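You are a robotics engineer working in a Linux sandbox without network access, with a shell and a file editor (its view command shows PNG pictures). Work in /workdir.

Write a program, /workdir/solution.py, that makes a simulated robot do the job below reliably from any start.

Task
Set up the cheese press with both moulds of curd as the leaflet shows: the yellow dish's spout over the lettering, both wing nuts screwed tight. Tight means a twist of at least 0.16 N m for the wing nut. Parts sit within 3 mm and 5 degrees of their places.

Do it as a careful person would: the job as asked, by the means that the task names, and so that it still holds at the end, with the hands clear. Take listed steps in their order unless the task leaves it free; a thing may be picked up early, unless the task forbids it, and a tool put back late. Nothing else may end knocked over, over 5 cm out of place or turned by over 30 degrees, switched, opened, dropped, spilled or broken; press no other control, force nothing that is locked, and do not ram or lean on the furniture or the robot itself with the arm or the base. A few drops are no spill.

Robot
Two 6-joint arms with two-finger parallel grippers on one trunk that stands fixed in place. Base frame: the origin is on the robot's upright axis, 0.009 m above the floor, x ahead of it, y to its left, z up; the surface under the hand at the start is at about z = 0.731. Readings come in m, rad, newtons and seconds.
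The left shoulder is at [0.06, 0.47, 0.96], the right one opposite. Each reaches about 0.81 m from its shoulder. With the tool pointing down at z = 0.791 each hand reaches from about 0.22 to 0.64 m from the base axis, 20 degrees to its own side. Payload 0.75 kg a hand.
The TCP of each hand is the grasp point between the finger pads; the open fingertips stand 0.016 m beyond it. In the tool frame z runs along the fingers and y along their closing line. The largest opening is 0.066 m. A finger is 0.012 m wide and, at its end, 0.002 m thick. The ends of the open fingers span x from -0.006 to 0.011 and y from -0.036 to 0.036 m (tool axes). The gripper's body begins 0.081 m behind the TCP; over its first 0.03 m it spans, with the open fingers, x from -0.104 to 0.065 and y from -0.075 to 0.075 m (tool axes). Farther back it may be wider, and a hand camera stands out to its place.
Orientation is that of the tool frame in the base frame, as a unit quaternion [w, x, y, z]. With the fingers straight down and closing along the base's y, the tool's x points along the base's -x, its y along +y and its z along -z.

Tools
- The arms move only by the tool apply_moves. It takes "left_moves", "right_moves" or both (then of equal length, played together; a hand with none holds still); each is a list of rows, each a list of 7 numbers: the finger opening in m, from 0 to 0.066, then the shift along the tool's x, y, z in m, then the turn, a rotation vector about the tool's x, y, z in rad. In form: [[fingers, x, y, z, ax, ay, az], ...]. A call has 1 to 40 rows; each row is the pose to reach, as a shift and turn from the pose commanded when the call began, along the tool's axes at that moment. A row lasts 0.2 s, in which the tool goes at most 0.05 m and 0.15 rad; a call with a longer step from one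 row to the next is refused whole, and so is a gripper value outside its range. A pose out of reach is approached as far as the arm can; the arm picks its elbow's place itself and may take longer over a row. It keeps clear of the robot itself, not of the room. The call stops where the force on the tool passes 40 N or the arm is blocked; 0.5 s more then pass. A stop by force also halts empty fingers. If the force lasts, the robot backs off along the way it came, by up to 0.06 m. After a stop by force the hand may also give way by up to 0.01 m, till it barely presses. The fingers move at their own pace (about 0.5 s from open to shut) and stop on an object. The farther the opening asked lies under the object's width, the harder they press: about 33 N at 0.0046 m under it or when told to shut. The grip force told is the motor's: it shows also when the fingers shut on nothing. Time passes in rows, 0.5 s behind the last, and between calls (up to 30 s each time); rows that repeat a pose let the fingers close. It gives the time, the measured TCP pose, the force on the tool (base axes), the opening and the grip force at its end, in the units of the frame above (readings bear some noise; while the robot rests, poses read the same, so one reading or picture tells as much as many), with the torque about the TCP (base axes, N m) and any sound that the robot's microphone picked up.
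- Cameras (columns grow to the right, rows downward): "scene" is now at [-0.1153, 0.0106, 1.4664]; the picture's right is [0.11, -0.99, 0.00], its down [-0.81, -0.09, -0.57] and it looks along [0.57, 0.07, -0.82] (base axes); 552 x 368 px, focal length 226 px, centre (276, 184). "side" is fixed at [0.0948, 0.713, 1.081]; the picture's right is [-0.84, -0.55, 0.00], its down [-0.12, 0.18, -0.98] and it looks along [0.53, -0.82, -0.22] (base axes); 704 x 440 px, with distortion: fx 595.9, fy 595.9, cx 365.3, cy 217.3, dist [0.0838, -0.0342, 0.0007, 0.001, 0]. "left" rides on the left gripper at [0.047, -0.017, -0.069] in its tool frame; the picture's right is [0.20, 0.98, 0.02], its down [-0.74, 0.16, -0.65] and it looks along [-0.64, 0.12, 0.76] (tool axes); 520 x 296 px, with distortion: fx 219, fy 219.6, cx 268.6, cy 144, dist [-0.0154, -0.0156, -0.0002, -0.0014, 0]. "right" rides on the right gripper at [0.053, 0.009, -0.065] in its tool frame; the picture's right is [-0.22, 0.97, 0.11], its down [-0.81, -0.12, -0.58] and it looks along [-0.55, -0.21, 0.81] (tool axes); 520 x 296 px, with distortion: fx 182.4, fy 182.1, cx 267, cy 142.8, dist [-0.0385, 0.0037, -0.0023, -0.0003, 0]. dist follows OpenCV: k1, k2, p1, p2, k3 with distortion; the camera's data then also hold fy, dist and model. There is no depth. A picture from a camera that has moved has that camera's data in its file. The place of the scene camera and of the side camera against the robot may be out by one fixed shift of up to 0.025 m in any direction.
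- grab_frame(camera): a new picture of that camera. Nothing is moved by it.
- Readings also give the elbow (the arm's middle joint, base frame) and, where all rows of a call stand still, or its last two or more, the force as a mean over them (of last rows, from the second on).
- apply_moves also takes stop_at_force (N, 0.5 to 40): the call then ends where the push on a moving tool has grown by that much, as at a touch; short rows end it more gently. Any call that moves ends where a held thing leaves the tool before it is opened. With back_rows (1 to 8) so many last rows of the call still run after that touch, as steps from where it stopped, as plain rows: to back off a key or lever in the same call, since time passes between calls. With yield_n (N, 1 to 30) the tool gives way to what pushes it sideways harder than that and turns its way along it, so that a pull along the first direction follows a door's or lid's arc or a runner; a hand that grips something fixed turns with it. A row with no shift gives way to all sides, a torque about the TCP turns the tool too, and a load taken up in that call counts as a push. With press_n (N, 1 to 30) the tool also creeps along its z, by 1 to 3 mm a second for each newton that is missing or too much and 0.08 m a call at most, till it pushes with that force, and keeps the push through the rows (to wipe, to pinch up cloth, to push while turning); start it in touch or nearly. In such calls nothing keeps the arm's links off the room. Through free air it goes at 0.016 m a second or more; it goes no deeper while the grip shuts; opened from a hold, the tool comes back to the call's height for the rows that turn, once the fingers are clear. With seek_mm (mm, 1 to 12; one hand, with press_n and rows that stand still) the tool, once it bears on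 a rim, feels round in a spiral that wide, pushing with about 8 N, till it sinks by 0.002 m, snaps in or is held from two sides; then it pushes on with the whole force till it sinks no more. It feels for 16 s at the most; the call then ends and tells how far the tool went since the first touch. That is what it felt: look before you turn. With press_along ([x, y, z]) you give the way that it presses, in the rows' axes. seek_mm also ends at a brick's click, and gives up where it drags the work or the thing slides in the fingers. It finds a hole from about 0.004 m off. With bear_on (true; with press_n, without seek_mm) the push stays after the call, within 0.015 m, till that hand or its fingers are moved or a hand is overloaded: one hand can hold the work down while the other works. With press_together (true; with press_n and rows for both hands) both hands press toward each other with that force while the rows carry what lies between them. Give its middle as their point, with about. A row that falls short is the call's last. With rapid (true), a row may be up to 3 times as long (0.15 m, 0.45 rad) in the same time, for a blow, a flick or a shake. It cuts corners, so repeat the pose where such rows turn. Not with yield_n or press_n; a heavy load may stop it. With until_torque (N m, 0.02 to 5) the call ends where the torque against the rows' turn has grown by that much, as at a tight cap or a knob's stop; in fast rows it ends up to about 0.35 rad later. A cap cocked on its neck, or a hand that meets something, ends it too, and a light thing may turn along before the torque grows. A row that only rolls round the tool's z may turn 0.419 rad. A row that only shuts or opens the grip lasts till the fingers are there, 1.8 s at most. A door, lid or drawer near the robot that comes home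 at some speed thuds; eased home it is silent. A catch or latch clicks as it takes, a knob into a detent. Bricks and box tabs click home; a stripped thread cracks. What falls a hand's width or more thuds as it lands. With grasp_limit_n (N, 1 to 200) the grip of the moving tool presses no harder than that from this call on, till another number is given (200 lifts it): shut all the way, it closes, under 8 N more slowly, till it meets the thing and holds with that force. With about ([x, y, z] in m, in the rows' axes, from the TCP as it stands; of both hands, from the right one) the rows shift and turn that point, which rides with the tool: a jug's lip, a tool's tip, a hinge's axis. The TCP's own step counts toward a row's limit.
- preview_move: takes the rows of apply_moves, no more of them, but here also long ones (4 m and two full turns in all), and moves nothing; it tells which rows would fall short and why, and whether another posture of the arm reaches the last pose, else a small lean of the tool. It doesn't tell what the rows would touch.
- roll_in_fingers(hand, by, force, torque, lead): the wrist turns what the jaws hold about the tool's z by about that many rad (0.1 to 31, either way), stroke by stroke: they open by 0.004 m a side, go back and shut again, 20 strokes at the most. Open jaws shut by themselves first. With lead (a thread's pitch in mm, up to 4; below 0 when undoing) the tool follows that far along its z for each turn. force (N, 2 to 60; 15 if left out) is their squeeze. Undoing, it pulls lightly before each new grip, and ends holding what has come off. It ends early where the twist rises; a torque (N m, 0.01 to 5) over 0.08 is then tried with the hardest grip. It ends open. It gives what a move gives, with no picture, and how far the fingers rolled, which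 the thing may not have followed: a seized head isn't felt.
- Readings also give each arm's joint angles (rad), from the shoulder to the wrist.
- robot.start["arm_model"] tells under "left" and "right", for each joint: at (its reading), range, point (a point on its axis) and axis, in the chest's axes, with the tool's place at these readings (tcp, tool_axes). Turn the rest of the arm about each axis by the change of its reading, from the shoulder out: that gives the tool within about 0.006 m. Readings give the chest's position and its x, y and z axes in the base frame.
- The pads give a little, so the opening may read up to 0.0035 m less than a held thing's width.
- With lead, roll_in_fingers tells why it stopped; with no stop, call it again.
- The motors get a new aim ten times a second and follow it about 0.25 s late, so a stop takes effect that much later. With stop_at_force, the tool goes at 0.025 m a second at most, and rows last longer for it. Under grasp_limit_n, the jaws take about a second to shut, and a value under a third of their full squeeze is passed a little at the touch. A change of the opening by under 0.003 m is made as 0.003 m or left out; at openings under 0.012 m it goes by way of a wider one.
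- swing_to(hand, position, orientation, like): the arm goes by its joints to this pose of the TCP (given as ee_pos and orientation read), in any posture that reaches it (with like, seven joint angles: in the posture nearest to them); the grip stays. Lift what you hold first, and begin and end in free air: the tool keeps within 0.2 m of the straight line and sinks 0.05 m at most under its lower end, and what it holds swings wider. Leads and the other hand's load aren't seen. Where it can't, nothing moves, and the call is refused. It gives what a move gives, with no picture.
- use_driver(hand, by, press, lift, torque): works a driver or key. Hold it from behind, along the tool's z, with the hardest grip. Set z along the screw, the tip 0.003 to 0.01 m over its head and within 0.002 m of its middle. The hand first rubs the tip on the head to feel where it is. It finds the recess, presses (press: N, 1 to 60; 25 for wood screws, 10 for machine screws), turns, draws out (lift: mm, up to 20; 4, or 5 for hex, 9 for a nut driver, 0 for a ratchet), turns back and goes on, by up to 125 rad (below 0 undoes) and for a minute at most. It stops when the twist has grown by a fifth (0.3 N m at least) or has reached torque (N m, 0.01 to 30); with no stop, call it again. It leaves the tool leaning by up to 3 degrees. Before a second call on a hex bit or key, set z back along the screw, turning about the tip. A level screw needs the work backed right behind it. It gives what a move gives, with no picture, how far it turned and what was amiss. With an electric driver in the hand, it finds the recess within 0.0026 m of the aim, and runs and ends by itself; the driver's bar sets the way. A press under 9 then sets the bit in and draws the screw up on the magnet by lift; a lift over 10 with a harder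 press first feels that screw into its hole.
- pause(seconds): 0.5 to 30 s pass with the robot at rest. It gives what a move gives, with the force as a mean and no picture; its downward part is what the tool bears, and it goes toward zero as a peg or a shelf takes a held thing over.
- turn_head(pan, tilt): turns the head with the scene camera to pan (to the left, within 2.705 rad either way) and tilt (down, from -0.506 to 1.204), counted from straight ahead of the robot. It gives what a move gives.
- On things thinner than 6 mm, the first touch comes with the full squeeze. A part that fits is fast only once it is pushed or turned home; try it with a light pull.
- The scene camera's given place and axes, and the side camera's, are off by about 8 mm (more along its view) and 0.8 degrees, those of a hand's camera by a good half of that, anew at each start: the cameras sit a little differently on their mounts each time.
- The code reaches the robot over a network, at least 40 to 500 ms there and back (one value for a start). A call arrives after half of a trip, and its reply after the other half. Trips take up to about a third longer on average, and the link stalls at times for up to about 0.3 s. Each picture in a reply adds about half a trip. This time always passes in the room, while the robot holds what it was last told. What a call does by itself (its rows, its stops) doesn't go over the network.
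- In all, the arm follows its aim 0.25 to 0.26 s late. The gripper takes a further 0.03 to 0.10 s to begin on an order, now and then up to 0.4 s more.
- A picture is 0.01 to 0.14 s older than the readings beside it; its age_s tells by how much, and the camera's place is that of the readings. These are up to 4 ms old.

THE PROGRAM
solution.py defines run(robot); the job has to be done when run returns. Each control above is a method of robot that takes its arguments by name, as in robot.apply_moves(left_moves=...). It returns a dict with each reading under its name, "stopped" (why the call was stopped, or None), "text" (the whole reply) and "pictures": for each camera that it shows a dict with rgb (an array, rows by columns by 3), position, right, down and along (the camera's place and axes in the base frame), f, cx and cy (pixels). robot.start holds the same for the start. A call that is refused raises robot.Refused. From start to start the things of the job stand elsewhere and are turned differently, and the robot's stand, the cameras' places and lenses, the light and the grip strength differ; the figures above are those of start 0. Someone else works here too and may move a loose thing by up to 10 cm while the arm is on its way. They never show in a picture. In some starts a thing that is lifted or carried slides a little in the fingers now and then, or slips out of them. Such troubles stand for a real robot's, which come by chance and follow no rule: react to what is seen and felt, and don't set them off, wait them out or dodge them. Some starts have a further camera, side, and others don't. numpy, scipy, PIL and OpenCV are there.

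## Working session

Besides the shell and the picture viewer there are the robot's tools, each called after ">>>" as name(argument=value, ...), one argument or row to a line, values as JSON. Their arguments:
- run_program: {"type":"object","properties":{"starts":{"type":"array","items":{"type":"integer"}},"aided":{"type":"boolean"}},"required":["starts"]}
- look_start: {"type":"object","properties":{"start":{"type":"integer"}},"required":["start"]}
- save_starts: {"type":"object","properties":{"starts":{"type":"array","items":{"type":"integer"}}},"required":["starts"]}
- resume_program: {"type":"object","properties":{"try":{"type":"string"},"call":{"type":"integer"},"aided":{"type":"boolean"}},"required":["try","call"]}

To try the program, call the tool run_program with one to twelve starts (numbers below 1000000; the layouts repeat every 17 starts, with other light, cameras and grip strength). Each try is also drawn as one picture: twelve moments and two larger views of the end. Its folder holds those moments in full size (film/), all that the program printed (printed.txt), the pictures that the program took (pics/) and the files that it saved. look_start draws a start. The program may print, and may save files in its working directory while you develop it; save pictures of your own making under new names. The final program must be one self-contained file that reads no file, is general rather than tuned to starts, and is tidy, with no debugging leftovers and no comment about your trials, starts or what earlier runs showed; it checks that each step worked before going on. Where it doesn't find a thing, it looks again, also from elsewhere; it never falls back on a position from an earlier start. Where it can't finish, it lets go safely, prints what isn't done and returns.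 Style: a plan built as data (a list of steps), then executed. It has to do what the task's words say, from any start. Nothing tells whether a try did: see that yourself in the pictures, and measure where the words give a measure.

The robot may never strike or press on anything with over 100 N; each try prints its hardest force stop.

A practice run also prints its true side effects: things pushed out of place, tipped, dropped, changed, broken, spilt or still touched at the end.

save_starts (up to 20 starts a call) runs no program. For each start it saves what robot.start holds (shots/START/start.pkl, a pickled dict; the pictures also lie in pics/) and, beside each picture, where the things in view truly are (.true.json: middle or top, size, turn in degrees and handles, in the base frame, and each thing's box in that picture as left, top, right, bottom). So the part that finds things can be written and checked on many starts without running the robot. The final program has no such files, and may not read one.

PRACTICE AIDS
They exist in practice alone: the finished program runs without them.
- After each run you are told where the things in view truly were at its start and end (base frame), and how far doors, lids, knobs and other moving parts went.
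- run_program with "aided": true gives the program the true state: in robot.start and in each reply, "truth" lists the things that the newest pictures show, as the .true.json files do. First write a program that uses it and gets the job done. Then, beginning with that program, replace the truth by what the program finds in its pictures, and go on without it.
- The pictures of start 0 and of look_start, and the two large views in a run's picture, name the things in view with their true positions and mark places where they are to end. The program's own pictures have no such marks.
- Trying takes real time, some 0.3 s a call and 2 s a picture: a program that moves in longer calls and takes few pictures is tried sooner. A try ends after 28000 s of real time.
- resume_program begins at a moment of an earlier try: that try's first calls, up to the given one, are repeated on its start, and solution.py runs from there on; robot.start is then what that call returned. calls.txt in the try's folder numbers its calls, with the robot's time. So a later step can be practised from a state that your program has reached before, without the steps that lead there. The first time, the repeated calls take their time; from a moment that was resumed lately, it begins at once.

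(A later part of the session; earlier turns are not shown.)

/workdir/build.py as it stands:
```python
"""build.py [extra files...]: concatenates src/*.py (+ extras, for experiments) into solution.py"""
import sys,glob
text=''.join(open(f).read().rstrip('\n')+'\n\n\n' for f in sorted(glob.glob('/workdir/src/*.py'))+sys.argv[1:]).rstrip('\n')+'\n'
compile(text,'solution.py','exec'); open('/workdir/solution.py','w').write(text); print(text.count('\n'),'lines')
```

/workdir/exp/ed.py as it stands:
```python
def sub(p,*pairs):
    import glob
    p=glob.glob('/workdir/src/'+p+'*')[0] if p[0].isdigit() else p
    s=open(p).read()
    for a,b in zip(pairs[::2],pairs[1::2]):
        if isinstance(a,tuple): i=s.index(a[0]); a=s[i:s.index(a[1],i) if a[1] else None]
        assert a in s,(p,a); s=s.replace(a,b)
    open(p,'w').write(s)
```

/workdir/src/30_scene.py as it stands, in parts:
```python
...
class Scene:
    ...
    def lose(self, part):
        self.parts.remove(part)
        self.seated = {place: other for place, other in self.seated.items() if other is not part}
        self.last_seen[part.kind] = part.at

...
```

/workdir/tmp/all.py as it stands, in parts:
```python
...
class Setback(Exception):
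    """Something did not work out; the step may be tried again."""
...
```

```bash
cd /workdir && cat src/45_planning.py src/62_searching.py
```

```text
# ------------------------------------------------------------------- planning

# Where the pads may pinch each kind: x, y, z, turn of the tool, width, and a cost.
PINCHES = {
    "dish": [(x, y, z, turn + flip, 3, cost) for flip in (0, 180) for x, y, z, turn, cost in [
        (0, 40.6, 14, 0, 0), (-83, 0, 16, 90, 2.5), (83, 0, 16, 90, 2.5),
        *product((-30, 30), (-40.6, 40.6), [15], [0], [1])]],
    "mould": [(0, 0, 53, 0, 58, 0)],
    "follower": [(0, 0, 33, 0, 25, 0)],
    "beam": [(x, 0, 9, 0, 32, abs(x) / 12) for x in (0, -20, 20, -40, 40, -80, 80, -116, 116)],
    "nut": [(0, 0, 14, 90, 50, 0), (0, 0, 4, 0, 19, 2.5)],
}
MAKESHIFT_PINCHES = {
    "dish": [(x, y, 15, turn, 3, 3) for x, y, turn in product((-60, 60), (-40.6, 40.6), (0, 180))],
    "mould": [(0, 0, 35, 0, 58, 1), (0, 0, 18, 0, 58, 3)],
    "follower": [(0, 0, 43, 0, 25, 2), (0, 0, 7, 0, 51.4, 4)],
    "beam": [],
    "nut": [(18, 0, 16, turn, 3, 3) for turn in (0, 180)],
}
SYMMETRIES = {kind: np.array([pose(rz(angle * DEG)) for angle in range(0, 360, step)])
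              for kind, step in dict(dish=360, mould=10, follower=10, beam=180, nut=180).items()}
LEVERS = np.array([0.65, 0.65, 0.45, 0.22, 0.25, 0.1])    # farthest travel per radian of each joint
ABOVE_FINGERS = 14 * DEG    # how far over its middle a hand's picture is free of the fingers
HOVER, RESERVE = 0.04, 0.02
CARRYING = 0.09    # a height that clears all loose parts, yet is no long fall
NEVER = 1e3


@dataclass(eq=False)
class Grasp:
    """A way to hold a part: the tool's pose in the part's axes."""

    T: np.ndarray
    width: float
    cost: float = 0.0

    @property
    def opening(self):
        return min(OPEN, self.width + 0.013)

    @property
    def firm(self):
        """Whether it is good for more than a short, low shift."""
        return self.cost < 8


def grasps(part, makeshift):
    """Ways to hold a part; unless a makeshift will do, only those with which it can stand."""
    found, pinches, most = [], PINCHES[part.kind], 67.5
    cants = (0, -10, 10, -16, 16, -21, 21) if part.kind == "beam" else (0,)
    if makeshift:
        pinches, most, cants = pinches + MAKESHIFT_PINCHES[part.kind], 157.5, {*cants, -16, 16}
    for (*point, turn, width, cost), lean, cant in product(
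            pinches, np.arange(-most, most + 1, 7.5), cants):
        R = rz(turn * DEG) @ rx(cant * DEG) @ ry(lean * DEG) @ FINGERS_DOWN
        grasp = Grasp(pose(R, np.array(point) * MM * part.gauge.scale - R @ PAD),
                      width * MM * part.gauge.scale,
                      cost * (1 + abs(cant) / 25) + abs(cant / 12) ** 3)
        hand = carried(grasp.T, hand_balls(grasp.opening))
        rise = max(0, 0.5 * MM - (hand[:, 2] - hand[:, 3]).min())
        if rise < 6 * MM:
            grasp.T = shifted(grasp.T, rise * UP)
        elif not makeshift:
            continue
        body = carried(part.T @ grasp.T, GRIPPER_BALLS)
        if (part.distance(body[:, :3]) - body[:, 3]).min() > 2 * MM:
            found.append(grasp)
    return found


def cramp(q):
    """A cost that grows as joint readings near their limits."""
    room = leeway(q)
    cost = (np.maximum(0.4 - room, 0) / 0.2) ** 2 + (np.maximum(0.12 - room, 0) / 0.03) ** 2
    return np.where(room > 0.03, cost, NEVER)


@dataclass
class Transfer:
    """One arm takes a part with the tool at a pose, maybe only to set it down on the way."""

    arm: Arm
    grasp: Grasp
    tool: np.ndarray
    cost: float
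    stopover: np.ndarray = None
    head_on: bool = False

    @property
    def lead(self):
        """The direction from which the hand comes: along the fingers, or from above."""
        _, closing, along = self.tool[:3, :3].T
        return -along if self.head_on else unit(UP - closing[2] * closing)


class Planner:
    """Chooses grasps, resting places, viewpoints and routes that the arms can manage."""

    def __init__(self, scene, arms):
        self.scene, self.arms = scene, arms
        self.tried = []    # transfers that have not got the present step done

    def other(self, arm):
        return self.arms[arm is self.arms[0]]

    def strain(self, arm, tools, rise):
        """How awkward tool poses are for an arm, which must also reach a little above them."""
        raised = tools + pose(None, max(rise, 0.02) * UP) - np.eye(4)
        lean = np.arccos(np.clip(-tools[..., 2, 2], -1, 1))
        low = (tools[..., 2, :3] @ GRIPPER_BALLS[:, :3].T - GRIPPER_BALLS[:, 3]).min(-1)
        barred = (tools[..., 2, 3] + low < self.scene.table) | (np.abs(tools[..., 2, 1]) > 0.55)
        return ((lean / 0.7) ** 2 + NEVER * barred
                + np.maximum(cramp(arm.linkage.solve(tools)), cramp(arm.linkage.solve(raised))))

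    def crowding(self, arm, tool, grasp, part, rise):
        """A cost that grows as the open hand, on its way down, comes near other things."""
        hand = carried(tool, hand_balls(grasp.opening))
        balls = np.r_[hand, hand + (0, 0, rise / 2, 0), hand + (0, 0, rise, 0),
                      link_balls(arm.linkage, arm.linkage.solve(tool))]
        gap = self.scene.gaps(balls, part, 0.014).min()
        graze = max(2 * MM - gap, -MM - self.scene.heights(hand).min())
        return ((0.014 - gap) / 0.007) ** 2 + 10 * (graze > 0) if graze < 4 * MM else NEVER

    def hold(self, arm, grasp, part, poses, rise=HOVER, reserve=0.0):
        """The easiest way to have a grasp on the part at one of these poses: cost and tool.

        The arm should be able to stretch farther by the reserve, in case the part shifts.
        """
        tools = (np.array(poses)[:, None] @ SYMMETRIES[part.kind] @ grasp.T).reshape(-1, 4, 4)
        lack = np.clip(reserve - arm.linkage.reserve(tools), 0, reserve)
        strains = self.strain(arm, tools, rise) + lack / (1.5 * MM)
        best = NEVER, None
        for index in np.argsort(strains):
            if strains[index] >= best[0]:
                break
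            cost = strains[index] + self.crowding(arm, tools[index], grasp, part, rise)
            if cost < best[0]:
                best = cost, tools[index]
        return best

    def dislike(self, arm, grasp):
        return grasp.cost + 0.8 * sum(
            move.arm is arm and (np.abs(twist(move.grasp.T, grasp.T)) < spread(0.015, 0.2)).all()
            for move in self.tried)

    def holds(self, ways, part, poses, rise, reserve=0.0):
        found = {way: self.hold(*way, part, poses, rise, reserve) for way in ways}
        return {way: (self.dislike(*way) + cost, tool) for way, (cost, tool) in found.items()
                if cost < NEVER}

    def transfer(self, part, goals, rise):
        """The next move of a part: to one of its goals, or to a place for a better grasp."""
        for makeshift in (False, True)[int(part.toppled):]:
            ways = list(product(self.arms, grasps(part, makeshift)))
            picks = self.holds(ways, part, [part.T], 0 if makeshift else HOVER)
            places = self.holds([way for way in ways if way[1].firm], part, goals, rise, RESERVE)
            options = [Transfer(*way, tool, cost + places[way][0])
                       for way, (cost, tool) in picks.items() if way in places]
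            if picks and places and min((option.cost for option in options), default=NEVER) > 7:
                options += islice(self.relays(part, picks, places), 20)
            if options:
                best = min(options, key=lambda option: option.cost)
                self.tried.append(replace(best, head_on=makeshift))
                return self.tried[-1]
        self.scene.lose(part)
        raise Setback(f"no arm can get at the {part.kind}")

    def resting_places(self, part):
        """Free, level places in front of the robot where the part can stand, or lie if toppled."""
        scene, places = self.scene, []
        rests = [pose(rz(angle * DEG)) for angle in range(0, 360 // len(SYMMETRIES[part.kind]), 20)]
        if part.toppled:
            turn, height, _ = TOPPLED[part.kind][0]
            rests += [pose(rz(angle * DEG) @ rx(turn * DEG), UP * height * MM * scene.gauge.scale)
                      for angle in range(0, 360, 30)]
        front = scene.board.spot(0, -BOARD[1], 0)[0] - 0.13
        spots = [shifted(rest, (x, y, 0)) for x, y, rest in product(
            np.arange(max(front, 0.29), 0.63, 0.025), np.arange(-0.4, 0.41, 0.04), rests)]
        if part.kind == "beam":
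            spots += [pose(rz(heading(part.T) + turn * DEG), part.at * (1, 1, 0) + (x, y, 0))
                      for x, y, turn in product(np.arange(-0.08, 0.001, 0.01),
                                                np.arange(-0.14, 0.141, 0.02), (-12, -6, 0, 6, 12))]
        for spot in spots:
            shadow = part.posed(spot).world(part.shape.points[::3])
            floor = scene.floor(shadow)
            if np.ptp(floor) < 3 * MM and shadow[:, 0].min() > PLATFORM[0] + 0.04:
                if scene.gaps(np.c_[shadow[:, :2], floor + 0.015, 0 * floor], part).min() > 0.02:
                    places.append(shifted(spot, floor.max() * UP))
        return np.array(places).reshape(-1, 4, 4)

    def relays(self, part, picks, places):
        spots = self.resting_places(part)
        variants = spots[:, None] @ SYMMETRIES[part.kind]

        def ranked(holds):
            ways = sorted(holds, key=lambda way: holds[way][0])[:1440 // variants.shape[1]]
            return ways, np.array([
                holds[arm, grasp][0] + self.strain(arm, variants @ grasp.T, HOVER).min(1)
                for arm, grasp in ways])

        def easiest(holds, ways, costs, spot):
            tried = [(way, *self.hold(*way, part, [spot]))
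                     for way in (ways[index] for index in np.argsort(costs)[:4])]
            return min(((way[1].cost + holds[way][0] + cost, way) for way, cost, _ in tried),
                       key=lambda entry: entry[0])

        (takers, taking), (setters, setting) = ranked(picks), ranked(places)
        peril = norm(spots[:, :3, 3] - part.at) * (0 if takers[0][1].firm else 100)
        for index in np.argsort(taking.min(0) + setting.min(0) + peril)[:600]:
            first, way = easiest(picks, takers, taking[:, index], spots[index])
            second, _ = easiest(places, setters, setting[:, index], spots[index])
            if first + second < NEVER:
                yield Transfer(*way, picks[way][1], first + second + peril[index] + 5, spots[index])

    def clearance(self, arm):
        """A function that tells how far the arm and its load stay from all else.

        A missing part may stand anywhere, so all that lies under its height counts as narrow.
        """
        scene, other = self.scene, self.other(arm).balls()
        hand = hand_balls(max(arm.opening, arm.stance().width))
        if arm.load:
            rim = apply(arm.hold, arm.load.shape.points[::2] * scene.gauge.scale)
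            hand = np.r_[hand, np.insert(rim, 3, 0, axis=1)]
        unknown = max((scene.board.at[2] + 2 * SHAPES[kind].middle[2] for kind in scene.missing()),
                      default=0)

        def gap(q):
            balls = np.r_[carried(arm.linkage.true_pose(q), hand), link_balls(arm.linkage, q)]
            apart = cdist(balls[:, :3], other[:, :3]) - balls[:, 3:] - other[:, 3]
            return min(scene.gaps(balls, arm.load).min(), scene.heights(balls).min(),
                       apart.min() - 0.02, max(0.012, (balls[:, 2] - balls[:, 3]).min() - unknown))

        return gap

    def way_out(self, arm):
        """The direction in which to lift the load: up, or on a slant if something overhangs."""
        gap = self.clearance(arm)
        least = min(0, gap(arm.q)) - 2 * MM

        def trouble(way):
            path = arm.linkage.solve(np.array(line(arm.T, shifted(arm.T, HOVER * way), 0.005, 1)))
            scraping = sum(max(0, least - gap(q)) if leeway(q) > -0.05 else 0.2 * MM for q in path)
            return scraping - 0.004 * way[2]

        return min([UP, *(rz(azimuth * DEG) @ ry(slant * DEG) @ UP
                          for slant, azimuth in product((40, 70), range(0, 360, 30)))], key=trouble)

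    def unease(self, arm, q):
        """A cost that grows as the load leaves its carrying height."""
        if arm.load is None:
            return 0
        height = (arm.linkage.true_pose(q) @ arm.hold)[2, 3] - self.scene.board.at[2]
        return 2 * (height - CARRYING) ** 2

    def route(self, arm, goal):
        """Joint readings to pass through on a short, low and clear way to the goal."""
        gap, start, risks = self.clearance(arm), arm.q, {}
        least = min(0.009, gap(start), gap(goal)) - 3 * MM

        def detours(q):
            T = arm.linkage.true_pose(q)
            outward = rz(arm.linkage.bearing(T[:3, 3]))[:, 0]
            shifts = [up * UP - back * outward
                      for up, back in product((0.05, 0.1, 0.16, 0.23), (0, 0.07, 0.16))]
            if arm.load:    # round the studs
                shifts += product((-0.12, -0.07, 0.07), (-0.06, 0, 0.06), [0.02])
            found = np.r_[arm.linkage.solve(np.array([shifted(T, shift) for shift in shifts])),
                          q - np.outer((0.2, 0.4), (0, 1, 0, 0, 0, 0))]
            return [q, *found[leeway(found) > min(0.03, leeway(q) - 0.01)]]

        def length(path):
            return norm(np.diff(path, axis=0) * LEVERS).sum()

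        def risk(*leg):
            key = np.array(leg).tobytes()
            if key not in risks:
                risks[key] = 0
                samples = np.linspace(*leg, int(length(leg) / 0.015) + 1)
                for q in np.r_[samples[4::5], samples]:
                    room = gap(q)
                    if room < least:
                        risks[key] = NEVER
                        break
                    risks[key] += 0.3 * max(0, 1 - room / 0.03) ** 2 + self.unease(arm, q)
            return risks[key]

        best, chosen = NEVER, None
        paths = [[start, *vias, goal] for vias in product(detours(start), detours(goal))]
        for path in sorted(paths, key=length):
            cost = length(path)
            for index in (0, 2, 1):
                cost += risk(*path[index:index + 2]) if cost < best else 0
            if cost < best:
                best, chosen = cost, path
        if chosen is None:
            raise Setback(f"no clear way for the {arm.side} arm")
        return chosen

    def viewpoint(self, arm, target, distances, cost):
        """Joint readings for a look at a point; cost tells how poor a pose of the camera is."""
        cameras = np.array([
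            pose(rz(azimuth * DEG) @ rx(-(90 + dip) * DEG) @ rz(roll * DEG), target)
            @ pose(rx(-ABOVE_FINGERS), -distance * UP) for azimuth, dip, roll, distance
            in product(range(0, 360, 20), (22, 38, 55), (-70, -35, 0, 35, 70), distances)])
        cameras = cameras[(cameras @ inv(arm.linkage.mount))[:, 0, 3] > PLATFORM[0]]
        q, gap = arm.linkage.solve(cameras @ inv(arm.linkage.mount)), self.clearance(arm)
        efforts = 0.3 * cramp(q) + 0.5 * norm((q - arm.q) * LEVERS)
        found = {}
        for index in np.argsort(efforts + 20 * norm(cameras[:, :3, 3] - target)):
            if len(found) < 90 and leeway(q[index]) > 0.1 and gap(q[index]) > 0.022:
                found[index] = efforts[index] + cost(cameras[index])
        if not found:
            raise Setback(f"the {arm.side} arm finds no place to look from")
        return q[min(found, key=found.get)]
# ------------------------------------------------------------------ searching

class Searcher:
    """Notices what has moved or is missing, and looks for it from new places."""

    def __init__(self, hands):
        self.hands, self.eyes, self.scene = hands, hands.eyes, hands.scene
        self.lookouts = []    # where the cameras have looked from so far
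        self.sought = []    # the kinds that the last search did not find

    def glimpses(self, target, count, distances=(0.26, 0.32, 0.4), part=None):
        """Pictures of a place from new directions: from above, or where a part there shows best."""
        hands, scene, views = self.hands, self.scene, []
        arm = hands.arms[int(target[1] < 0)]

        def cost(camera):
            sameness = sum(3 * np.exp(-(norm(camera[:3, 3] - lookout) / distances[0] / 0.6) ** 2)
                           for lookout in self.lookouts[-12:])
            if part is None:
                return sameness + 5 * camera[2, 2]
            shown = extent([self.eyes.blanks[arm].moved(camera)], part, scene.parts)
            return sameness - 10 * np.log(shown + 1)

        for _ in range(count):
            with suppress(Setback):
                hands.park(hands.planner.other(arm))
                view = hands.look_at(arm, target, distances, cost)
                adjust([view], [scene.board, *scene.parts], [anchor(view, WAVERING)], FINE,
                       scene.parts)
                views.append(view)
                self.lookouts.append(view.at)
        return views

    def read_lettering(self, views):
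        """Take the base to face away if its near face, seen closely, bears no lettering."""
        base = self.scene.base
        if not self.scene.lettering(views) > 0.2:
            close = self.hands.look_at(
                self.hands.arms[int(base.at[1] < 0)], base.spot(0, -64, 15), (0.17, 0.22, 0.3),
                lambda camera: -20 * camera[:3, 2] @ base.T[:3, 1])
            if self.scene.lettering([close]) < 0.08:
                base.T = base.T @ pose(rz(np.pi))

    def has_changed(self, overview, part):
        """Whether the head, which saw the part well at the survey, no longer sees it there."""
        earlier, blockers = self.eyes.head.moved(overview.T), self.scene.parts
        earlier.clear &= overview.clear
        then = likeness([earlier], [part], blockers)
        return then > 0.35 and likeness([overview], [part], blockers) < 0.45 * then

    def find_press(self, overview):
        """Follow the press if the head sees it clearly better at another place."""
        scene, base = self.scene, self.scene.base
        before = {part: part.T for part in scene.parts}
        turns = [Part("base", pose(rz(heading(base.T) + angle * DEG)), scene.gauge)
                 for angle in range(-40, 41, 2)]
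        sweep = Sweep([overview], around(base.at, 0.14), level(scene.board.at[2]), 4 * MM)
        best, found = likeness([overview], scene.seated.values(), scene.parts) + 0.2, before
        for guess in [base, *sweep.best(turns, 5)]:
            scene.move_press(guess.T)
            score = scene.fit_press([overview], FINE)
            if score > best:
                best, found = score, {part: part.T for part in scene.parts}
            put_back(before)
        if found is not before:
            put_back(found)
            scene.fit_press(self.glimpses(base.at, 2), COARSE)

    def examine(self, guesses, views):
        """Look closely at the likeliest places; give each part found there, with its certainty."""
        scene, visited = self.scene, []
        for guess in guesses:
            if len(visited) < 3 and all(norm(guess.middle - place) > 0.05 for place in visited):
                visited.append(guess.middle)
                close = self.glimpses(guess.middle, 3, (0.15, 0.19, 0.24, 0.32), guess)
                swarm = Swarm(scene, close + views[:5], guess.kind, guess.middle, 0.03)
                part = swarm.guesses([guess])[0]
                yield likeness(swarm.views[:3], [part], scene.parts) - CONVINCING[part.kind], part

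    def search_near(self, kind, overview, place):
        scene = self.scene
        views = [overview, *self.glimpses(np.r_[place[:2], scene.board.at[2]], 4)]
        swarm = Swarm(scene, views, kind, place, 0.19)
        guesses = (guess for guess in swarm.guesses() if scene.may_rest(guess)
                   and likeness(swarm.views, [guess], scene.parts) > CONVINCING[kind] / 2)
        return self.examine(guesses, views)

    def search_table(self, kind, overview):
        scene, views = self.scene, [overview]
        for y, x in product((0.42, 0.15, -0.15, -0.42), (0.38, 0.62)):
            views += self.glimpses(scene.board.at * (0, 0.5, 1) + (x, y, 0), 2)
        guesses = [scene.search(kind, views, scene.area() + (-0.08, 0.08), rests)
                   for rests in (RESTS, TOPPLED)]
        return self.examine(filter(None, guesses), [overview])

    def sightings(self, kind, overview):
        if kind in self.scene.last_seen:
            yield from self.search_near(kind, overview, self.scene.last_seen[kind])
        yield from self.search_table(kind, overview)
        yield from self.search_near(kind, overview, self.scene.base.at)

    def look_for(self, kind, overview):
        """Search till a part of this kind is clearly seen; failing that, take the likeliest."""
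        best, found = -0.1, None
        for certainty, part in self.sightings(kind, overview):
            if certainty > best:
                best, found = certainty, part
            if best > 0.06:
                break
        if found:
            if kind == "beam" and found.T[2, 2] < 0:    # it fits either way up
                found.T = found.flipped(found.T[:3, 0])
            self.scene.lay_flat(found)
            self.scene.parts.append(found)

    def take_stock(self, thorough):
        """Bring the scene up to date; if thorough, the arms get out of the picture first."""
        scene = self.scene
        if thorough:
            self.hands.park_both()
        overview = self.eyes.overview()
        if thorough:
            self.find_press(overview)
        for part in scene.loose():
            if self.has_changed(overview, part):
                scene.lose(part)
        for kind in scene.missing():
            if thorough or kind not in self.sought:
                self.look_for(kind, overview)
        self.sought = scene.missing()
```

```bash
cd /workdir && cat src/65_screwing.py src/40_arm.py; cat exp/harness.py exp/full.py; cat exp/n4.py exp/end.py
```

```text
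# ------------------------------------------------------------------- screwing

PITCH = 1.25 * MM
TIGHT = 0.2    # rise of the twist, in N m, at which a stroke ends
SPARE = 15 * DEG    # by how much the arc that the tool needs exceeds one stroke
PROBE = 30 * DEG    # the stroke on a nut that may be tight; a longer one could drag the press
# Places of the pads at a nut: millimetres out from the stud and up from the nut's foot.
WING_TIPS, ONE_WING, OVER_WINGS = np.array([(0, 16), (17, 15), (0, 36)])


def at_nut(nut, lean, angle, pinch):
    R = rz(angle) @ ry(lean) @ FINGERS_DOWN
    return pose(R, nut.at + rz(angle) @ (np.copysign(pinch[0], lean), 0, pinch[1]) * MM - R @ PAD)


class Spanner:
    """One arm that turns one nut about its stud, stroke by stroke, with a fixed lean.

    An upright tool makes half turns, holding the wings' tips. One that has to lean to
    reach the stud makes quarter turns, and pinches one wing on every other stroke.
    """

    def __init__(self, hands, nut):
        self.hands, self.eyes, self.scene, self.nut = hands, hands.eyes, hands.scene, nut
        cost, self.arm, self.lean, self.stroke, low = min(self.options(), key=lambda way: way[0])
        if cost >= NEVER:
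            raise Setback("no arm can turn the nut")
        self.end, self.high = low + SPARE / 2, low + self.stroke + SPARE
        self.angle = self.home = None

    def options(self):
        angles = np.arange(0, 360, 5) * DEG
        for arm, lean in product(self.hands.arms, np.arange(-55, 56, 5) * DEG):
            beyond = rz(arm.linkage.bearing(self.nut.at))[:, 0] * 8 * MM - 8 * MM * UP
            tools = np.array([shifted(at_nut(self.nut, lean, angle, WING_TIPS), beyond)
                              for angle in angles])
            costs = self.hands.planner.strain(arm, tools, 0.03)
            for index in np.flatnonzero(costs < NEVER):
                balls = np.r_[carried(tools[index], GRIPPER_BALLS),
                              link_balls(arm.linkage, arm.linkage.solve(tools[index]))]
                costs[index] += NEVER * (self.scene.gaps(balls).min() < 0.008)
            for stroke, toil in ((np.pi, 0), (np.pi / 2, 4)):
                count = round((stroke + SPARE) / angles[1]) + 1
                worst = np.max([np.roll(costs, -index) for index in range(count)], 0)
                yield worst.min() + toil, arm, lean, stroke, angles[worst.argmin()]

    def tool(self, angle, pinch):
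        return at_nut(self.nut, self.lean, angle, pinch)

    def next_grip(self):
        """The angle and pinch from which the wings allow the longest stroke."""
        across = heading(self.nut.T) + np.pi / 2
        angle = self.high - (self.high - across) % self.stroke
        return angle, WING_TIPS if abs(wrap(angle - across, np.pi)) < 0.1 else ONE_WING

    def hover(self):
        """Rise and turn back to where the next stroke begins."""
        angle, _ = self.next_grip()
        tools = line(self.arm.T, self.tool(self.angle, OVER_WINGS), 0.01, 0.1)
        tools += [self.tool(between, OVER_WINGS) for between in
                  np.linspace(self.angle, angle, int(abs(angle - self.angle) / 0.13) + 2)[1:]]
        self.arm.follow(self.arm.joints(np.array(tools)))
        self.angle = angle

    def look(self):
        """Find the nut and its wings; tell how far it stands over the beam."""
        nut, scene = self.nut, self.scene
        nut.T = before = pose(righted(nut.T), nut.at)
        guesses = [nut.T @ pose(rz(angle * DEG)) for angle in range(30, 180, 30)]
        seen, found = self.eyes.locate([self.arm], nut, ON_STUD, guesses), nut.T
        if seen < 0.4:
            nut.T = before
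            if self.eyes.inspect([self.arm], nut) < 0.2:
                scene.lose(nut)
            raise Setback("lost sight of the nut")
        scene.move_press(shifted(scene.base.T, twist(before, found)[:3] * (1, 1, 0)))
        nut.T = found
        self.eyes.inspect([self.arm], nut)
        return scene.seated["beam", 0].local(nut.at)[2] - BEAM_TOP * MM

    def approach(self):
        self.hands.park(self.hands.planner.other(self.arm))
        self.arm.opening, (self.angle, _) = OPEN, self.next_grip()
        self.hands.go(self.arm, self.arm.joints(self.tool(self.angle, OVER_WINGS)))
        gap = self.look()
        self.home = self.nut.at
        return gap

    def take(self):
        """Grip the wings; tell whether the fingers have met them."""
        angle, pinch = self.next_grip()
        if abs(angle - self.angle) > SPARE:
            self.hover()
        self.angle = angle
        self.arm.reach(self.tool(angle, pinch), 3.5 * MM)
        with suppress(Stopped):    # the pads may slip off as they shut
            return self.arm.grip(0) > MM
        return False

    def turn(self, most):
        """Make one stroke, easing the press back to its place.

        Tell whether the twist has ended the stroke or pried the fingers open.
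        """
        arm, nut, start, by = self.arm, self.nut, self.arm.T, min(self.angle - self.end, most)
        drift = np.clip(0.7 * (self.home - nut.at), -2.5 * MM, 2.5 * MM)
        drift[2] = -PITCH * by / (2 * np.pi)
        tools = [shifted(turned(start, rz(-share * by), nut.at), share * drift)
                 for share in np.linspace(0, 1, int(by / 0.1) + 2)[1:]]
        width = arm.stance().width
        try:
            arm.follow(arm.joints(np.array(tools)), free=False, until_torque=TIGHT)
            resisted = arm.stance().width > width + 2.5 * MM
        except Stopped as stop:
            resisted = "torque" in str(stop)
        by = np.pi / 2 - wrap(heading(arm.T) - heading(start) + np.pi / 2)
        self.angle -= by
        nut.T = nut.T @ pose(rz(-by))
        return resisted

    def wings(self):
        return heading(self.nut.T) - heading(self.scene.base.T)

    def tighten(self):
        """Turn the nut till it is down on the beam and has withstood three strokes running."""
        down = max(6.5 * MM, self.approach() - 3.5 * MM)
        withstood = []    # for each such stroke, whether its twist was felt
        for _ in range(50):
            gripped, start, wings = self.take(), self.angle, self.wings()
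            felt = gripped and self.turn(PROBE if withstood else np.inf)
            stroke = start - self.angle
            self.arm.grip(OPEN)
            self.hover()
            gap = self.look()
            lag = abs(wrap(stroke + self.wings() - wings, np.pi))
            if stroke - lag > 20 * DEG:
                withstood.clear()
            if felt or lag > 15 * DEG:
                withstood.append(felt)
            if gap < down and len(withstood) >= 3 and any(withstood):
                return
        raise Setback("the nut does not get tight")
# ----------------------------------------------------------------------- arms

class Machine:
    """The robot, with its newest readings."""

    def __init__(self, robot):
        self.robot, self.readings = robot, dict(robot.start)
        self.pictures = {}    # those taken since the last move

    def call(self, control, **arguments):
        try:
            reply = getattr(self.robot, control)(**arguments)
        except self.robot.Refused as refusal:
            raise Setback(f"{control} was refused: {refusal}") from refusal
        self.readings.update(reply)
        self.pictures = {**self.pictures, **reply["pictures"]} if control == "grab_frame" else {}
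        return reply

    def picture(self, camera):
        if camera not in self.pictures:
            self.call("grab_frame", camera=camera)
        return self.pictures[camera]


class Arm:
    """Moves one soft arm to true poses, leading each joint by its friction and sag."""

    FRICTION = np.array([2, 13, 8, 3, 4, 4]) * 1e-3
    SAG = np.array([0, 41, 21, 30, 30, 0]) * 1e-3
    load = hold = None    # the part in the fingers, and its pose in the tool's axes

    def __init__(self, machine, side):
        self.machine, self.side, self.linkage = machine, side, Linkage(side)
        self.command = self.stance().reading
        self.opening = OPEN
        self.friction, self.trim = self.FRICTION, np.zeros(6)

    def read(self, name):
        return np.array(self.machine.readings[f"{self.side}_{name}"])

    def stance(self):
        R = Rotation.from_quat(np.roll(self.read("orientation"), -1)).as_matrix()
        return Stance(self.linkage, np.delete(self.read("joint angles"), 2) * self.linkage.signs,
                      pose(R, self.read("ee_pos")), float(self.read("grip_width")))

    @property
    def T(self):
        return self.stance().T

    @property
    def q(self):
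        stance = self.stance()
        exact = self.linkage.solve(stance.T)
        return exact if np.abs(exact - stance.q).max() < 0.05 else stance.q

    def balls(self):
        stance = self.stance()
        return np.r_[stance.balls(), carried(stance.T, hand_balls(stance.width)[::5])]

    def joints(self, T):
        q = self.linkage.solve(T)
        if np.min(leeway(q)) < 0:
            raise Setback(f"out of the {self.side} arm's reach")
        return q

    def led(self, q, sense):
        """The pose to command for joints that are to arrive from these directions."""
        axes, points, tool = self.linkage.chain(q)
        lever = (np.cross((points[3] + tool[:3, 3]) / 2 - points, UP) * axes).sum(1)
        aim = q + sense * self.friction + lever * self.SAG + self.trim
        return self.linkage.read_pose(aim)

    def play(self, commands, **options):
        for first in range(0, len(commands), 40):
            batch = commands[first:first + 40]
            rows = [[float(self.opening), *twist(np.eye(4), inv(self.command) @ T).tolist()]
                    for T in batch]
            reply = self.machine.call("apply_moves", **{f"{self.side}_moves": rows}, **options)
            self.command = batch[-1]
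            if self.load:
                self.load.T = self.T @ self.hold
            if reply["stopped"]:
                self.steady()
                raise Stopped(f"the {self.side} arm was stopped: {reply['stopped']}")

    def follow(self, path, free=True, **options):
        """Pass through joint readings, one a row. In free air the miss trims later leads."""
        commands, sense = [self.command], 0
        for before, q in zip([self.q, *path], path):
            sense = np.clip(sense + (q - before) / 1.2e-3, -1, 1)
            commands += line(commands[-1], self.led(q, sense), 0.048, 0.145)
        self.play(commands[1:] + commands[-1:], **options)
        miss = path[-1] - self.q
        worst = np.abs(miss).max()
        if free:
            change = 0.25 * miss / max(1, worst / 0.02)
            self.trim = np.clip(self.trim + change, -0.02, 0.02)
            self.friction = np.clip(self.friction + change * sense, 0, 2 * self.FRICTION)
        if worst > (0.03 if free else 0.1):
            self.steady()

    def glide(self, end, step=0.015, free=True):
        """Go to a pose along a straight line."""
        self.follow(self.joints(np.array(line(self.T, end, step, min(0.11, 12 * step)))), free)

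    def travel(self, route):
        """Go through these joint readings by the joints' straight way.

        A fast shoulder reads as a force on the tool, the more so the straighter the elbow is.
        """
        path = []
        for start, end in zip(route, route[1:]):
            tools = [self.linkage.read_pose(q) for q in np.linspace(start, end, 11)]
            steps = np.array([twist(*pair) for pair in zip(tools, tools[1:])])
            rows = 10 * max(norm(steps[:, :3]).max() / 0.028, norm(steps[:, 3:]).max() / 0.11)
            paces = 0.08, np.interp(min(start[2], end[2]), (0.6, 1.5), (0.015, 0.045)), 0.08
            rows = max(rows, *np.abs(end - start)[:3] / paces)
            path += list(np.linspace(start, end, int(np.ceil(rows)) + 1)[1:])
        self.follow(path or route[-1:])

    def reach(self, T, tolerance=1.5 * MM):
        for step in (0.008, 0.004, 0.004):
            self.glide(T, step)
            if norm(twist(self.T, T)[:3]) < tolerance:
                break

    def rise(self, distance, way=UP):
        """Go up along a straight line, as much of this distance as the arm reaches."""
        path = self.linkage.solve(np.array(line(self.T, shifted(self.T, distance * way), 0.007, 1)))
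        usable = np.logical_and.accumulate(leeway(path) > -0.05)
        if usable.any():
            self.follow(path[usable])

    def feel_down(self, end, step, sway=0.0):
        """Sink straight onto a pose while the wrist sways the tool about, to find a way in."""
        over = shifted(end, (self.T[2, 3] - end[2, 3]) * UP)
        path = self.joints(np.array(line(over, end, step, 1)))
        rows = np.arange(len(path))[::-1, None]
        path[:, 3:] += sway / HAND * np.sin(rows * (1.15, 0.8, 0.5)) * np.minimum(rows / 4, 1)
        self.follow(path, free=False)

    def swing(self, q):
        """Go by the robot's own path, which also makes its commanded pose known."""
        T = self.led(q, np.sign(q - self.q))
        orientation = np.roll(Rotation.from_matrix(T[:3, :3]).as_quat(), 1)
        self.machine.call("swing_to", hand=self.side, position=T[:3, 3].tolist(),
                          orientation=orientation.tolist(),
                          like=np.insert(q * self.linkage.signs, 2, 0).tolist())
        self.command = T

    def steady(self):
        """Make the commanded pose known again after a move that was stopped or fell short."""
        self.command = self.stance().reading
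        with suppress(Setback):
            self.swing(self.q)

    def grip(self, opening, sink=0.0):
        self.opening = np.clip(opening, 0, OPEN)
        self.play([shifted(self.led(self.q, 0), -sink * UP)] * 2)
        return self.stance().width
import pickle,os,time
np.set_printoptions(precision=1,suppress=True,linewidth=200,legacy='1.25')
NAMES={'whey dish':'dish','filled curd mould':'mould','wooden follower':'follower','press beam':'beam','wing nut':'nut','cheese press base':'base','press parts board':'board'}
MID=dict(dish=(0,-14.75,12),mould=(0,0,35),follower=(0,0,25),beam=(0,0,10),nut=(0,0,12),base=(0,0,87),board=(0,0,-2))
class Rec:
    def __init__(s,robot): s.r=robot; s.n=0; s.start=robot.start; s.Refused=robot.Refused; s.truth=robot.start.get('truth'); s.log=open('log.txt','w'); s.tape=open('tape.pkl','wb'); s.keep(s.start)
    def keep(s,r): pickle.dump((s.n,dict(r,pictures={c:{k:v for k,v in p.items() if k!='rgb'} for c,p in (r.get('pictures') or {}).items()})),s.tape); s.tape.flush()
    def __getattr__(s,name):
        def f(**k):
            s.n+=1; r=getattr(s.r,name)(**k); s.truth=r.get('truth',s.truth); s.keep(r)
            if name!='grab_frame':
                h=k.get('hand') or ('left' if 'left_moves' in k else 'right')
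                print(s.n,name,h,{a:(len(b) if 'moves' in a else b) for a,b in k.items() if a not in('hand','like','orientation','position')},*[r.get(a) for a in('clock','stopped',h+'_ee_pos',h+'_force',h+'_moment',h+'_grip_width',h+'_grasp_force')],[l for l in r['text'].split('\n') if not l.startswith(('left','right','chest','head','clock'))],file=s.log,flush=True)
            return r
        return f
class Pick(pickle.Pickler):
    def persistent_id(s,o):
        if isinstance(o,Rec): return 'robot'
        if (isinstance(o,type) or type(o).__name__=='function') and globals().get(o.__name__) is o and o.__module__==Rec.__module__: return o.__name__
        if isinstance(o,Shape): return ('shape',[k for k in SHAPES if SHAPES[k] is o][0])
class Unpick(pickle.Unpickler):
    def persistent_load(s,i): return REC if i=='robot' else SHAPES[i[1]] if isinstance(i,tuple) else globals()[i]
def dump(o,path):
    with open(path,'wb') as f: Pick(f).dump(o)
def checkpoint(state):
    dump(state,f'state{REC.n}.pkl'); print('checkpoint',REC.n)
def begin(robot):
    """returns the restored state when resuming, else None"""
    global REC; REC=Rec(robot)
    if robot.start.get('clock',1)>0:
        run,n=open('/workdir/tmp/resume.txt').read().split(); REC.n=int(n)
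        return Unpick(open(f'/workdir/runs/{run}/state{n}.pkl','rb')).load()
def truth(kind): return [(t['centre'],t['yaw'],t['tilt']) for t in REC.truth or [] if NAMES.get(t['name'])==kind]
def draw(view,parts,z=2,gam=0.8):
    im=cv2.resize((255*(view.image/255)**gam).astype(np.uint8),None,fx=z,fy=z,interpolation=cv2.INTER_CUBIC)
    for p in parts:
        L,uv,t,w=view.outline(p,parts)
        for u,tt in zip(uv,t):
            a=((u+.5)*z-.5)*16; cv2.line(im,tuple((a-tt*10).astype(int).tolist()),tuple((a+tt*10).astype(int).tolist()),(0,255,255),1,cv2.LINE_AA,4)
    return im
def snap(view,parts,name=''): cv2.imwrite(f'v{REC.n:04d}{name}.jpg',draw(view,parts)[...,::-1])
def trace():
    """print and snap what the eyes fit"""
    import builtins; F=open('trace.txt','w'); globals()['note']=print=lambda *a,**k:builtins.print(*a,file=F,flush=True)
    LAST=[]; old_view=Eyes.view
    def view(s,arm): v=old_view(s,arm); LAST.append(v); return v
    Eyes.view=view
    def tr(p):
        t=truth(p.kind); c=p.spot(*MID[p.kind])
        if not t: return 'no truth'
        t=min(t,key=lambda t:norm(t[0]-c)); b=truth('base'); o=f'err {(c-t[0])*1e3} tilt {tilt(p.T)/DEG:.1f}/{t[2]}'
        return o
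    def wrapf(cls,name,after):
        old=getattr(cls,name)
        def f(s,*a,**k):
            r=old(s,*a,**k); after(s,r,*a,**k); return r
        setattr(cls,name,f)
    def loc(s,r,arms,part,*a,**k):
        arm=arms[0]
        if part.kind=='beam': snap(s.overview(),[part],'o')
        print(REC.n,'locate',part.kind,round(r,2),tr(part),'w %.1f'%(arm.stance().width*1e3),('pad',part.local(apply(arm.T,PAD))*1e3) if arm.load else '',flush=True); snap(LAST[-len(arms)],[part]); LAST.clear()
    def ins(s,r,arms,part,*a,**k):
        b=s.scene.base; print(REC.n,'inspect',part.kind,round(r,2),b.local(part.at)*1e3,'%.1f'%(wrap(heading(part.T)-heading(b.T),np.pi)/DEG),tr(part),'| base',tr(b).split(' tilt')[0],flush=True)
        for i,v in enumerate(LAST[-len(arms):]): snap(v,list({part,*s.scene.seated.values()}),'ab'[i])
        LAST.clear()
    wrapf(Eyes,'locate',loc); wrapf(Eyes,'inspect',ins)
    wrapf(Planner,'transfer',lambda s,t,part,*a:print(REC.n,'== transfer',part.kind,t.arm.side,'pad',apply(t.grasp.T,PAD)*1e3,'lean %.0f cant %.0f cost %.1f'%(180-tilt(t.tool)/DEG,np.arcsin(t.tool[2,1])/DEG,t.cost),'' if t.stopover is None else t.stopover[:3,3]*1e3,flush=True))
def run(robot):
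    J=begin(robot); trace()
    for a in J.eyes.arms if J else ():
        if np.abs(a.trim).max()>.015: a.trim=0*a.trim; a.steady()
    J=J or Job(REC); t0=time.time()
    att=Job.attempt
    def attempt(s,step):
        note(REC.n,'#### ',step.words,'clock',s.eyes.machine.readings['clock'],'cpu %.0f real %.0f'%(time.process_time(),time.time()-t0)); att(s,step); dump(s,f'state{REC.n}.pkl')
    Job.attempt=attempt
    rec=Hands.recover
    def recover(s):
        import traceback,sys; e=sys.exc_info()[1]; note(REC.n,'SETBACK',repr(e),[f'{f.name}:{f.lineno}' for f in traceback.extract_tb(e.__traceback__) if f.name!='f'][2:]); rec(s)
    Hands.recover=recover
    turn=Spanner.turn; look=Spanner.look
    def tturn(s,*k):
        a=s.angle; w=s.arm.stance().width*1e3; r=turn(s,*k); note(REC.n,'turn %s lean %.0f w %.1f by %.0f'%(s.arm.side,s.lean/DEG,w,(a-s.angle)/DEG),r); return r
    def tlook(s):
        g=look(s); t=truth('nut'); b=truth('base') or truth('beam')
        if t and b: t=min(t,key=lambda t:norm(t[0]-s.nut.at)); note(REC.n,'gap %.1f'%(g*1e3),t[0],'rel %d'%((t[1]-b[0][1])%180))
        else: note(REC.n,'gap %.1f rel %d'%(g*1e3,(heading(s.nut.T)-heading(s.scene.base.T))/DEG%180))
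        return g
    Spanner.turn=tturn; Spanner.look=tlook
    lose=Scene.lose
    Scene.lose=lambda s,p:(note(REC.n,'LOST',p.kind,p.at*1e3),lose(s,p))
    conf=Searcher.look_for
    def tconf(s,kind,o):
        n=len(s.scene.parts); conf(s,kind,o)
        for p in s.scene.parts[n:]: note(REC.n,'FOUND',p.kind,p.spot(*MID[p.kind])*1e3,round(tilt(p.T)/DEG),'press',s.scene.base.local(p.middle)*1e3)
    Searcher.look_for=tconf
    gs=Swarm.guesses
    def tgs(s,*a):
        r=gs(s,*a); k=s.part.kind; known=[p.spot(*MID[k]) for p in s.scene.parts if p.kind==k]; t=[t for t in truth(k) if all(norm(c-t[0])>.02 for c in known)]
        note(REC.n,'SEARCH',k,len(s.views),[(int(norm(p.spot(*MID[k])-t[0][0])*1e3) if t else None,round(tilt(p.T)/DEG),round(likeness(s.views[:3 if a else 9],[p],s.scene.parts),2)) for p in r[:1]],t)
        for i,v in enumerate(s.views[:3]): snap(v,r[:1],'s%d'%i)
        return r
    Swarm.guesses=tgs
    if DROP:
        rng=np.random.default_rng(int(abs(REC.start['left_ee_pos'][0]+REC.start['left_force'][0])*1e5)+DROP); trav=Arm.travel; last=Counter()
        def travel(s,route):
            if s.load and s.load.kind in DROPS and last[s.load.kind]<=2*sum(k==s.load.kind for k,_ in J.hands.scene.seated)+(rng.random()<.4):
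                last[s.load.kind]+=1; L=np.r_[0,np.cumsum(norm(np.diff(route,axis=0)*LEVERS))]; d=rng.uniform(.05,.9)*L[-1]
                trav(s,[*np.array(route)[L<d],np.array([np.interp(d,L,c) for c in np.array(route).T])]); note(REC.n,'DROP',s.load.kind,J.hands.scene.base.local(s.load.at)*1e3)
                with suppress(Setback): s.grip(s.stance().width+.012)
                raise Stopped('test drop')
            trav(s,route)
        Arm.travel=travel
    let=Scene.lettering
    def tlet(s,v): r=let(s,v); note(REC.n,'lettering %.2f'%r); return r
    Scene.lettering=tlet
    plan=[p for p in build_plan() if p.action not in os.environ.get('SKIP',SKIP)]
    print('undone',[p.words for p in J.execute(plan)][:1]); note(REC.n,'#### end cpu %.0f real %.0f'%(time.process_time(),time.time()-t0))
SKIP=''; DROP=0
"""n4.py RUN...: calls between which the press (by the base or the seated beam/dish) moved notably"""
from dev import *
import re
for run in sorted(sum((glob.glob(f'/workdir/runs/{a}*') for a in sys.argv[1:]),[])):
    R=Replay(run.split('/')[-1]); L=[l.split() for l in open(run+'/trace.txt',errors='ignore') if re.search('####| turn ',l)]
    s=[int(l[0]) for l in L if 'screw' in l]
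    if not s: continue
    last=first=None; out=[]
    for n in sorted(R.tape):
        t=[t for t in R.tape[n].get('truth',[]) if NAMES.get(t['name'])=='beam']
        if n<s[0] or not t or not R.tape[n]['pictures']: continue
        cur=n,np.array(t[0]['centre'][:2]),t[0]['yaw']; first=first or cur
        if last:
            d=norm(cur[1]-last[1])*1e3; a=wrap(cur[2]-last[2],180)
            if d>3.5 or abs(a)>2:
                T=[l for l in L if l[1]=='turn' and int(l[0])<=n]
                out.append(f'{n}:{d:.0f}mm/{a:.0f}d['+' '.join(f"{l[4]}{'o' if float(l[6])<10 else 't'}{l[8]}{'*' if l[9]=='True' else ''}" for l in T[-2:])+']')
        last=cur
    print(run[-12:],'total %.0fmm %.0fd'%(norm(last[1]-first[1])*1e3,wrap(last[2]-first[2],180)),*out)
"""end.py RUN...: offsets of the parts from their places, in the studs' frame, from the last truths of an aided run"""
from dev import *
np.set_printoptions(precision=1)
def measure(P,scale):
    N=sorted(P['nut'],key=lambda t:t[0][1]); a,b=np.array(N[0][0]),np.array(N[1][0]); u=unit((b-a)[:2]); c=(a+b)[:2]/2; yaw=np.arctan2(u[1],u[0])/DEG
    R=np.array([u,[u[1],-u[0]]]); o=[]; worst=0
    for k in ('dish','mould','follower','beam'):
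        for t in sorted(P[k],key=lambda t:t[0][1]):
            d=R@(np.array(t[0][:2])-c)*1e3
            d-=(0,-14.75*scale) if k=='dish' else (0,0) if k=='beam' else (np.sign(d[0])*RING_X*scale,0)
            o.append(f'{k[0]}{d}'+(f'{wrap(t[1]-yaw,180):.0f}' if k in KEYED else '')); worst=max(worst,norm(d))
    return ' '.join(o).replace('[ ','[')+f' worst {worst:.1f} nuts {[round((n[0][2]-P["beam"][0][0][2])*1e3/scale,1) for n in N]}'
if __name__=='__main__':
  for run in sorted(sum((glob.glob(f'/workdir/runs/{a}*') for a in sys.argv[1:]),[])):
    R=Replay(run.split('/')[-1]); sc=[t['size'][0]/.9 for r in R.tape.values() for t in r.get('truth',[]) if t['name']=='press parts board'][0]
    for n in sorted(R.tape)[::-1]:
        P={k:[(t['centre'],t['yaw']) for t in R.tape[n].get('truth',[]) if NAMES.get(t['name'])==k] for k in set(KINDS)}
        if R.tape[n]['pictures'] and all(len(P[k])==KINDS.count(k) for k in P): print(run[-11:],n,measure(P,sc)); break
```

```bash
cd /workdir/exp && cp -r ../src ../tmp/src_bak10 && python - <<'E'
from ed import sub
sub('60','''    def pick(self, part, move):''','''    def misjudged(self, part, words):
        """A setback in taking a part up; after several of them it is looked for anew."""
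        if len(self.planner.tried) > 3:
            self.scene.lose(part)
        return Setback(words)

    def pick(self, part, move):''',
'''raise Setback(f"the {part.kind} has shifted")''','''raise self.misjudged(part, f"the {part.kind} has shifted")''',
'''raise Setback(f"the fingers missed the {part.kind}")''','''raise self.misjudged(part, f"the fingers missed the {part.kind}")''')
E
cd /workdir && grep -n "def lose" -A14 src/30_scene.py; python build.py exp/harness.py exp/full.py
```

```text
185:    def lose(self, part):
186-        self.parts.remove(part)
187-        self.seated = {place: other for place, other in self.seated.items() if other is not part}
188-        self.last_seen[part.kind] = part.at
189-
190-    def move_press(self, T):
191-        change = T @ inv(self.base.T)
192-        for part in self.seated.values():
193-            part.T = change @ part.T
194-
195-    def fit_press(self, views, blurs, free=(), ties=()):
196-        """Fit the press as a whole, with any free parts at it; tell how alike it looks."""
197-        base = self.base
198-        stack = {part: base.local(part.at)[2] * self.gauge.scale
199-                 for part in self.seated.values() if part not in (base, *free)}
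2649 lines
```

```bash
cd /workdir && grep -n "misjudged" src/60_handling.py solution.py && tail -3 solution.py && ls runs | tail -3
```

```text
src/60_handling.py:96:    def misjudged(self, part, words):
src/60_handling.py:114:                raise self.misjudged(part, f"the {part.kind} has shifted")
src/60_handling.py:119:            raise self.misjudged(part, f"the fingers missed the {part.kind}")
solution.py:1974:    def misjudged(self, part, words):
solution.py:1992:                raise self.misjudged(part, f"the {part.kind} has shifted")
solution.py:1997:            raise self.misjudged(part, f"the fingers missed the {part.kind}")
    plan=[p for p in build_plan() if p.action not in os.environ.get('SKIP',SKIP)]
    print('undone',[p.words for p in J.execute(plan)][:1]); note(REC.n,'#### end cpu %.0f real %.0f'%(time.process_time(),time.time()-t0))
SKIP=''; DROP=0
049_start87
049_start88
049_start89
```

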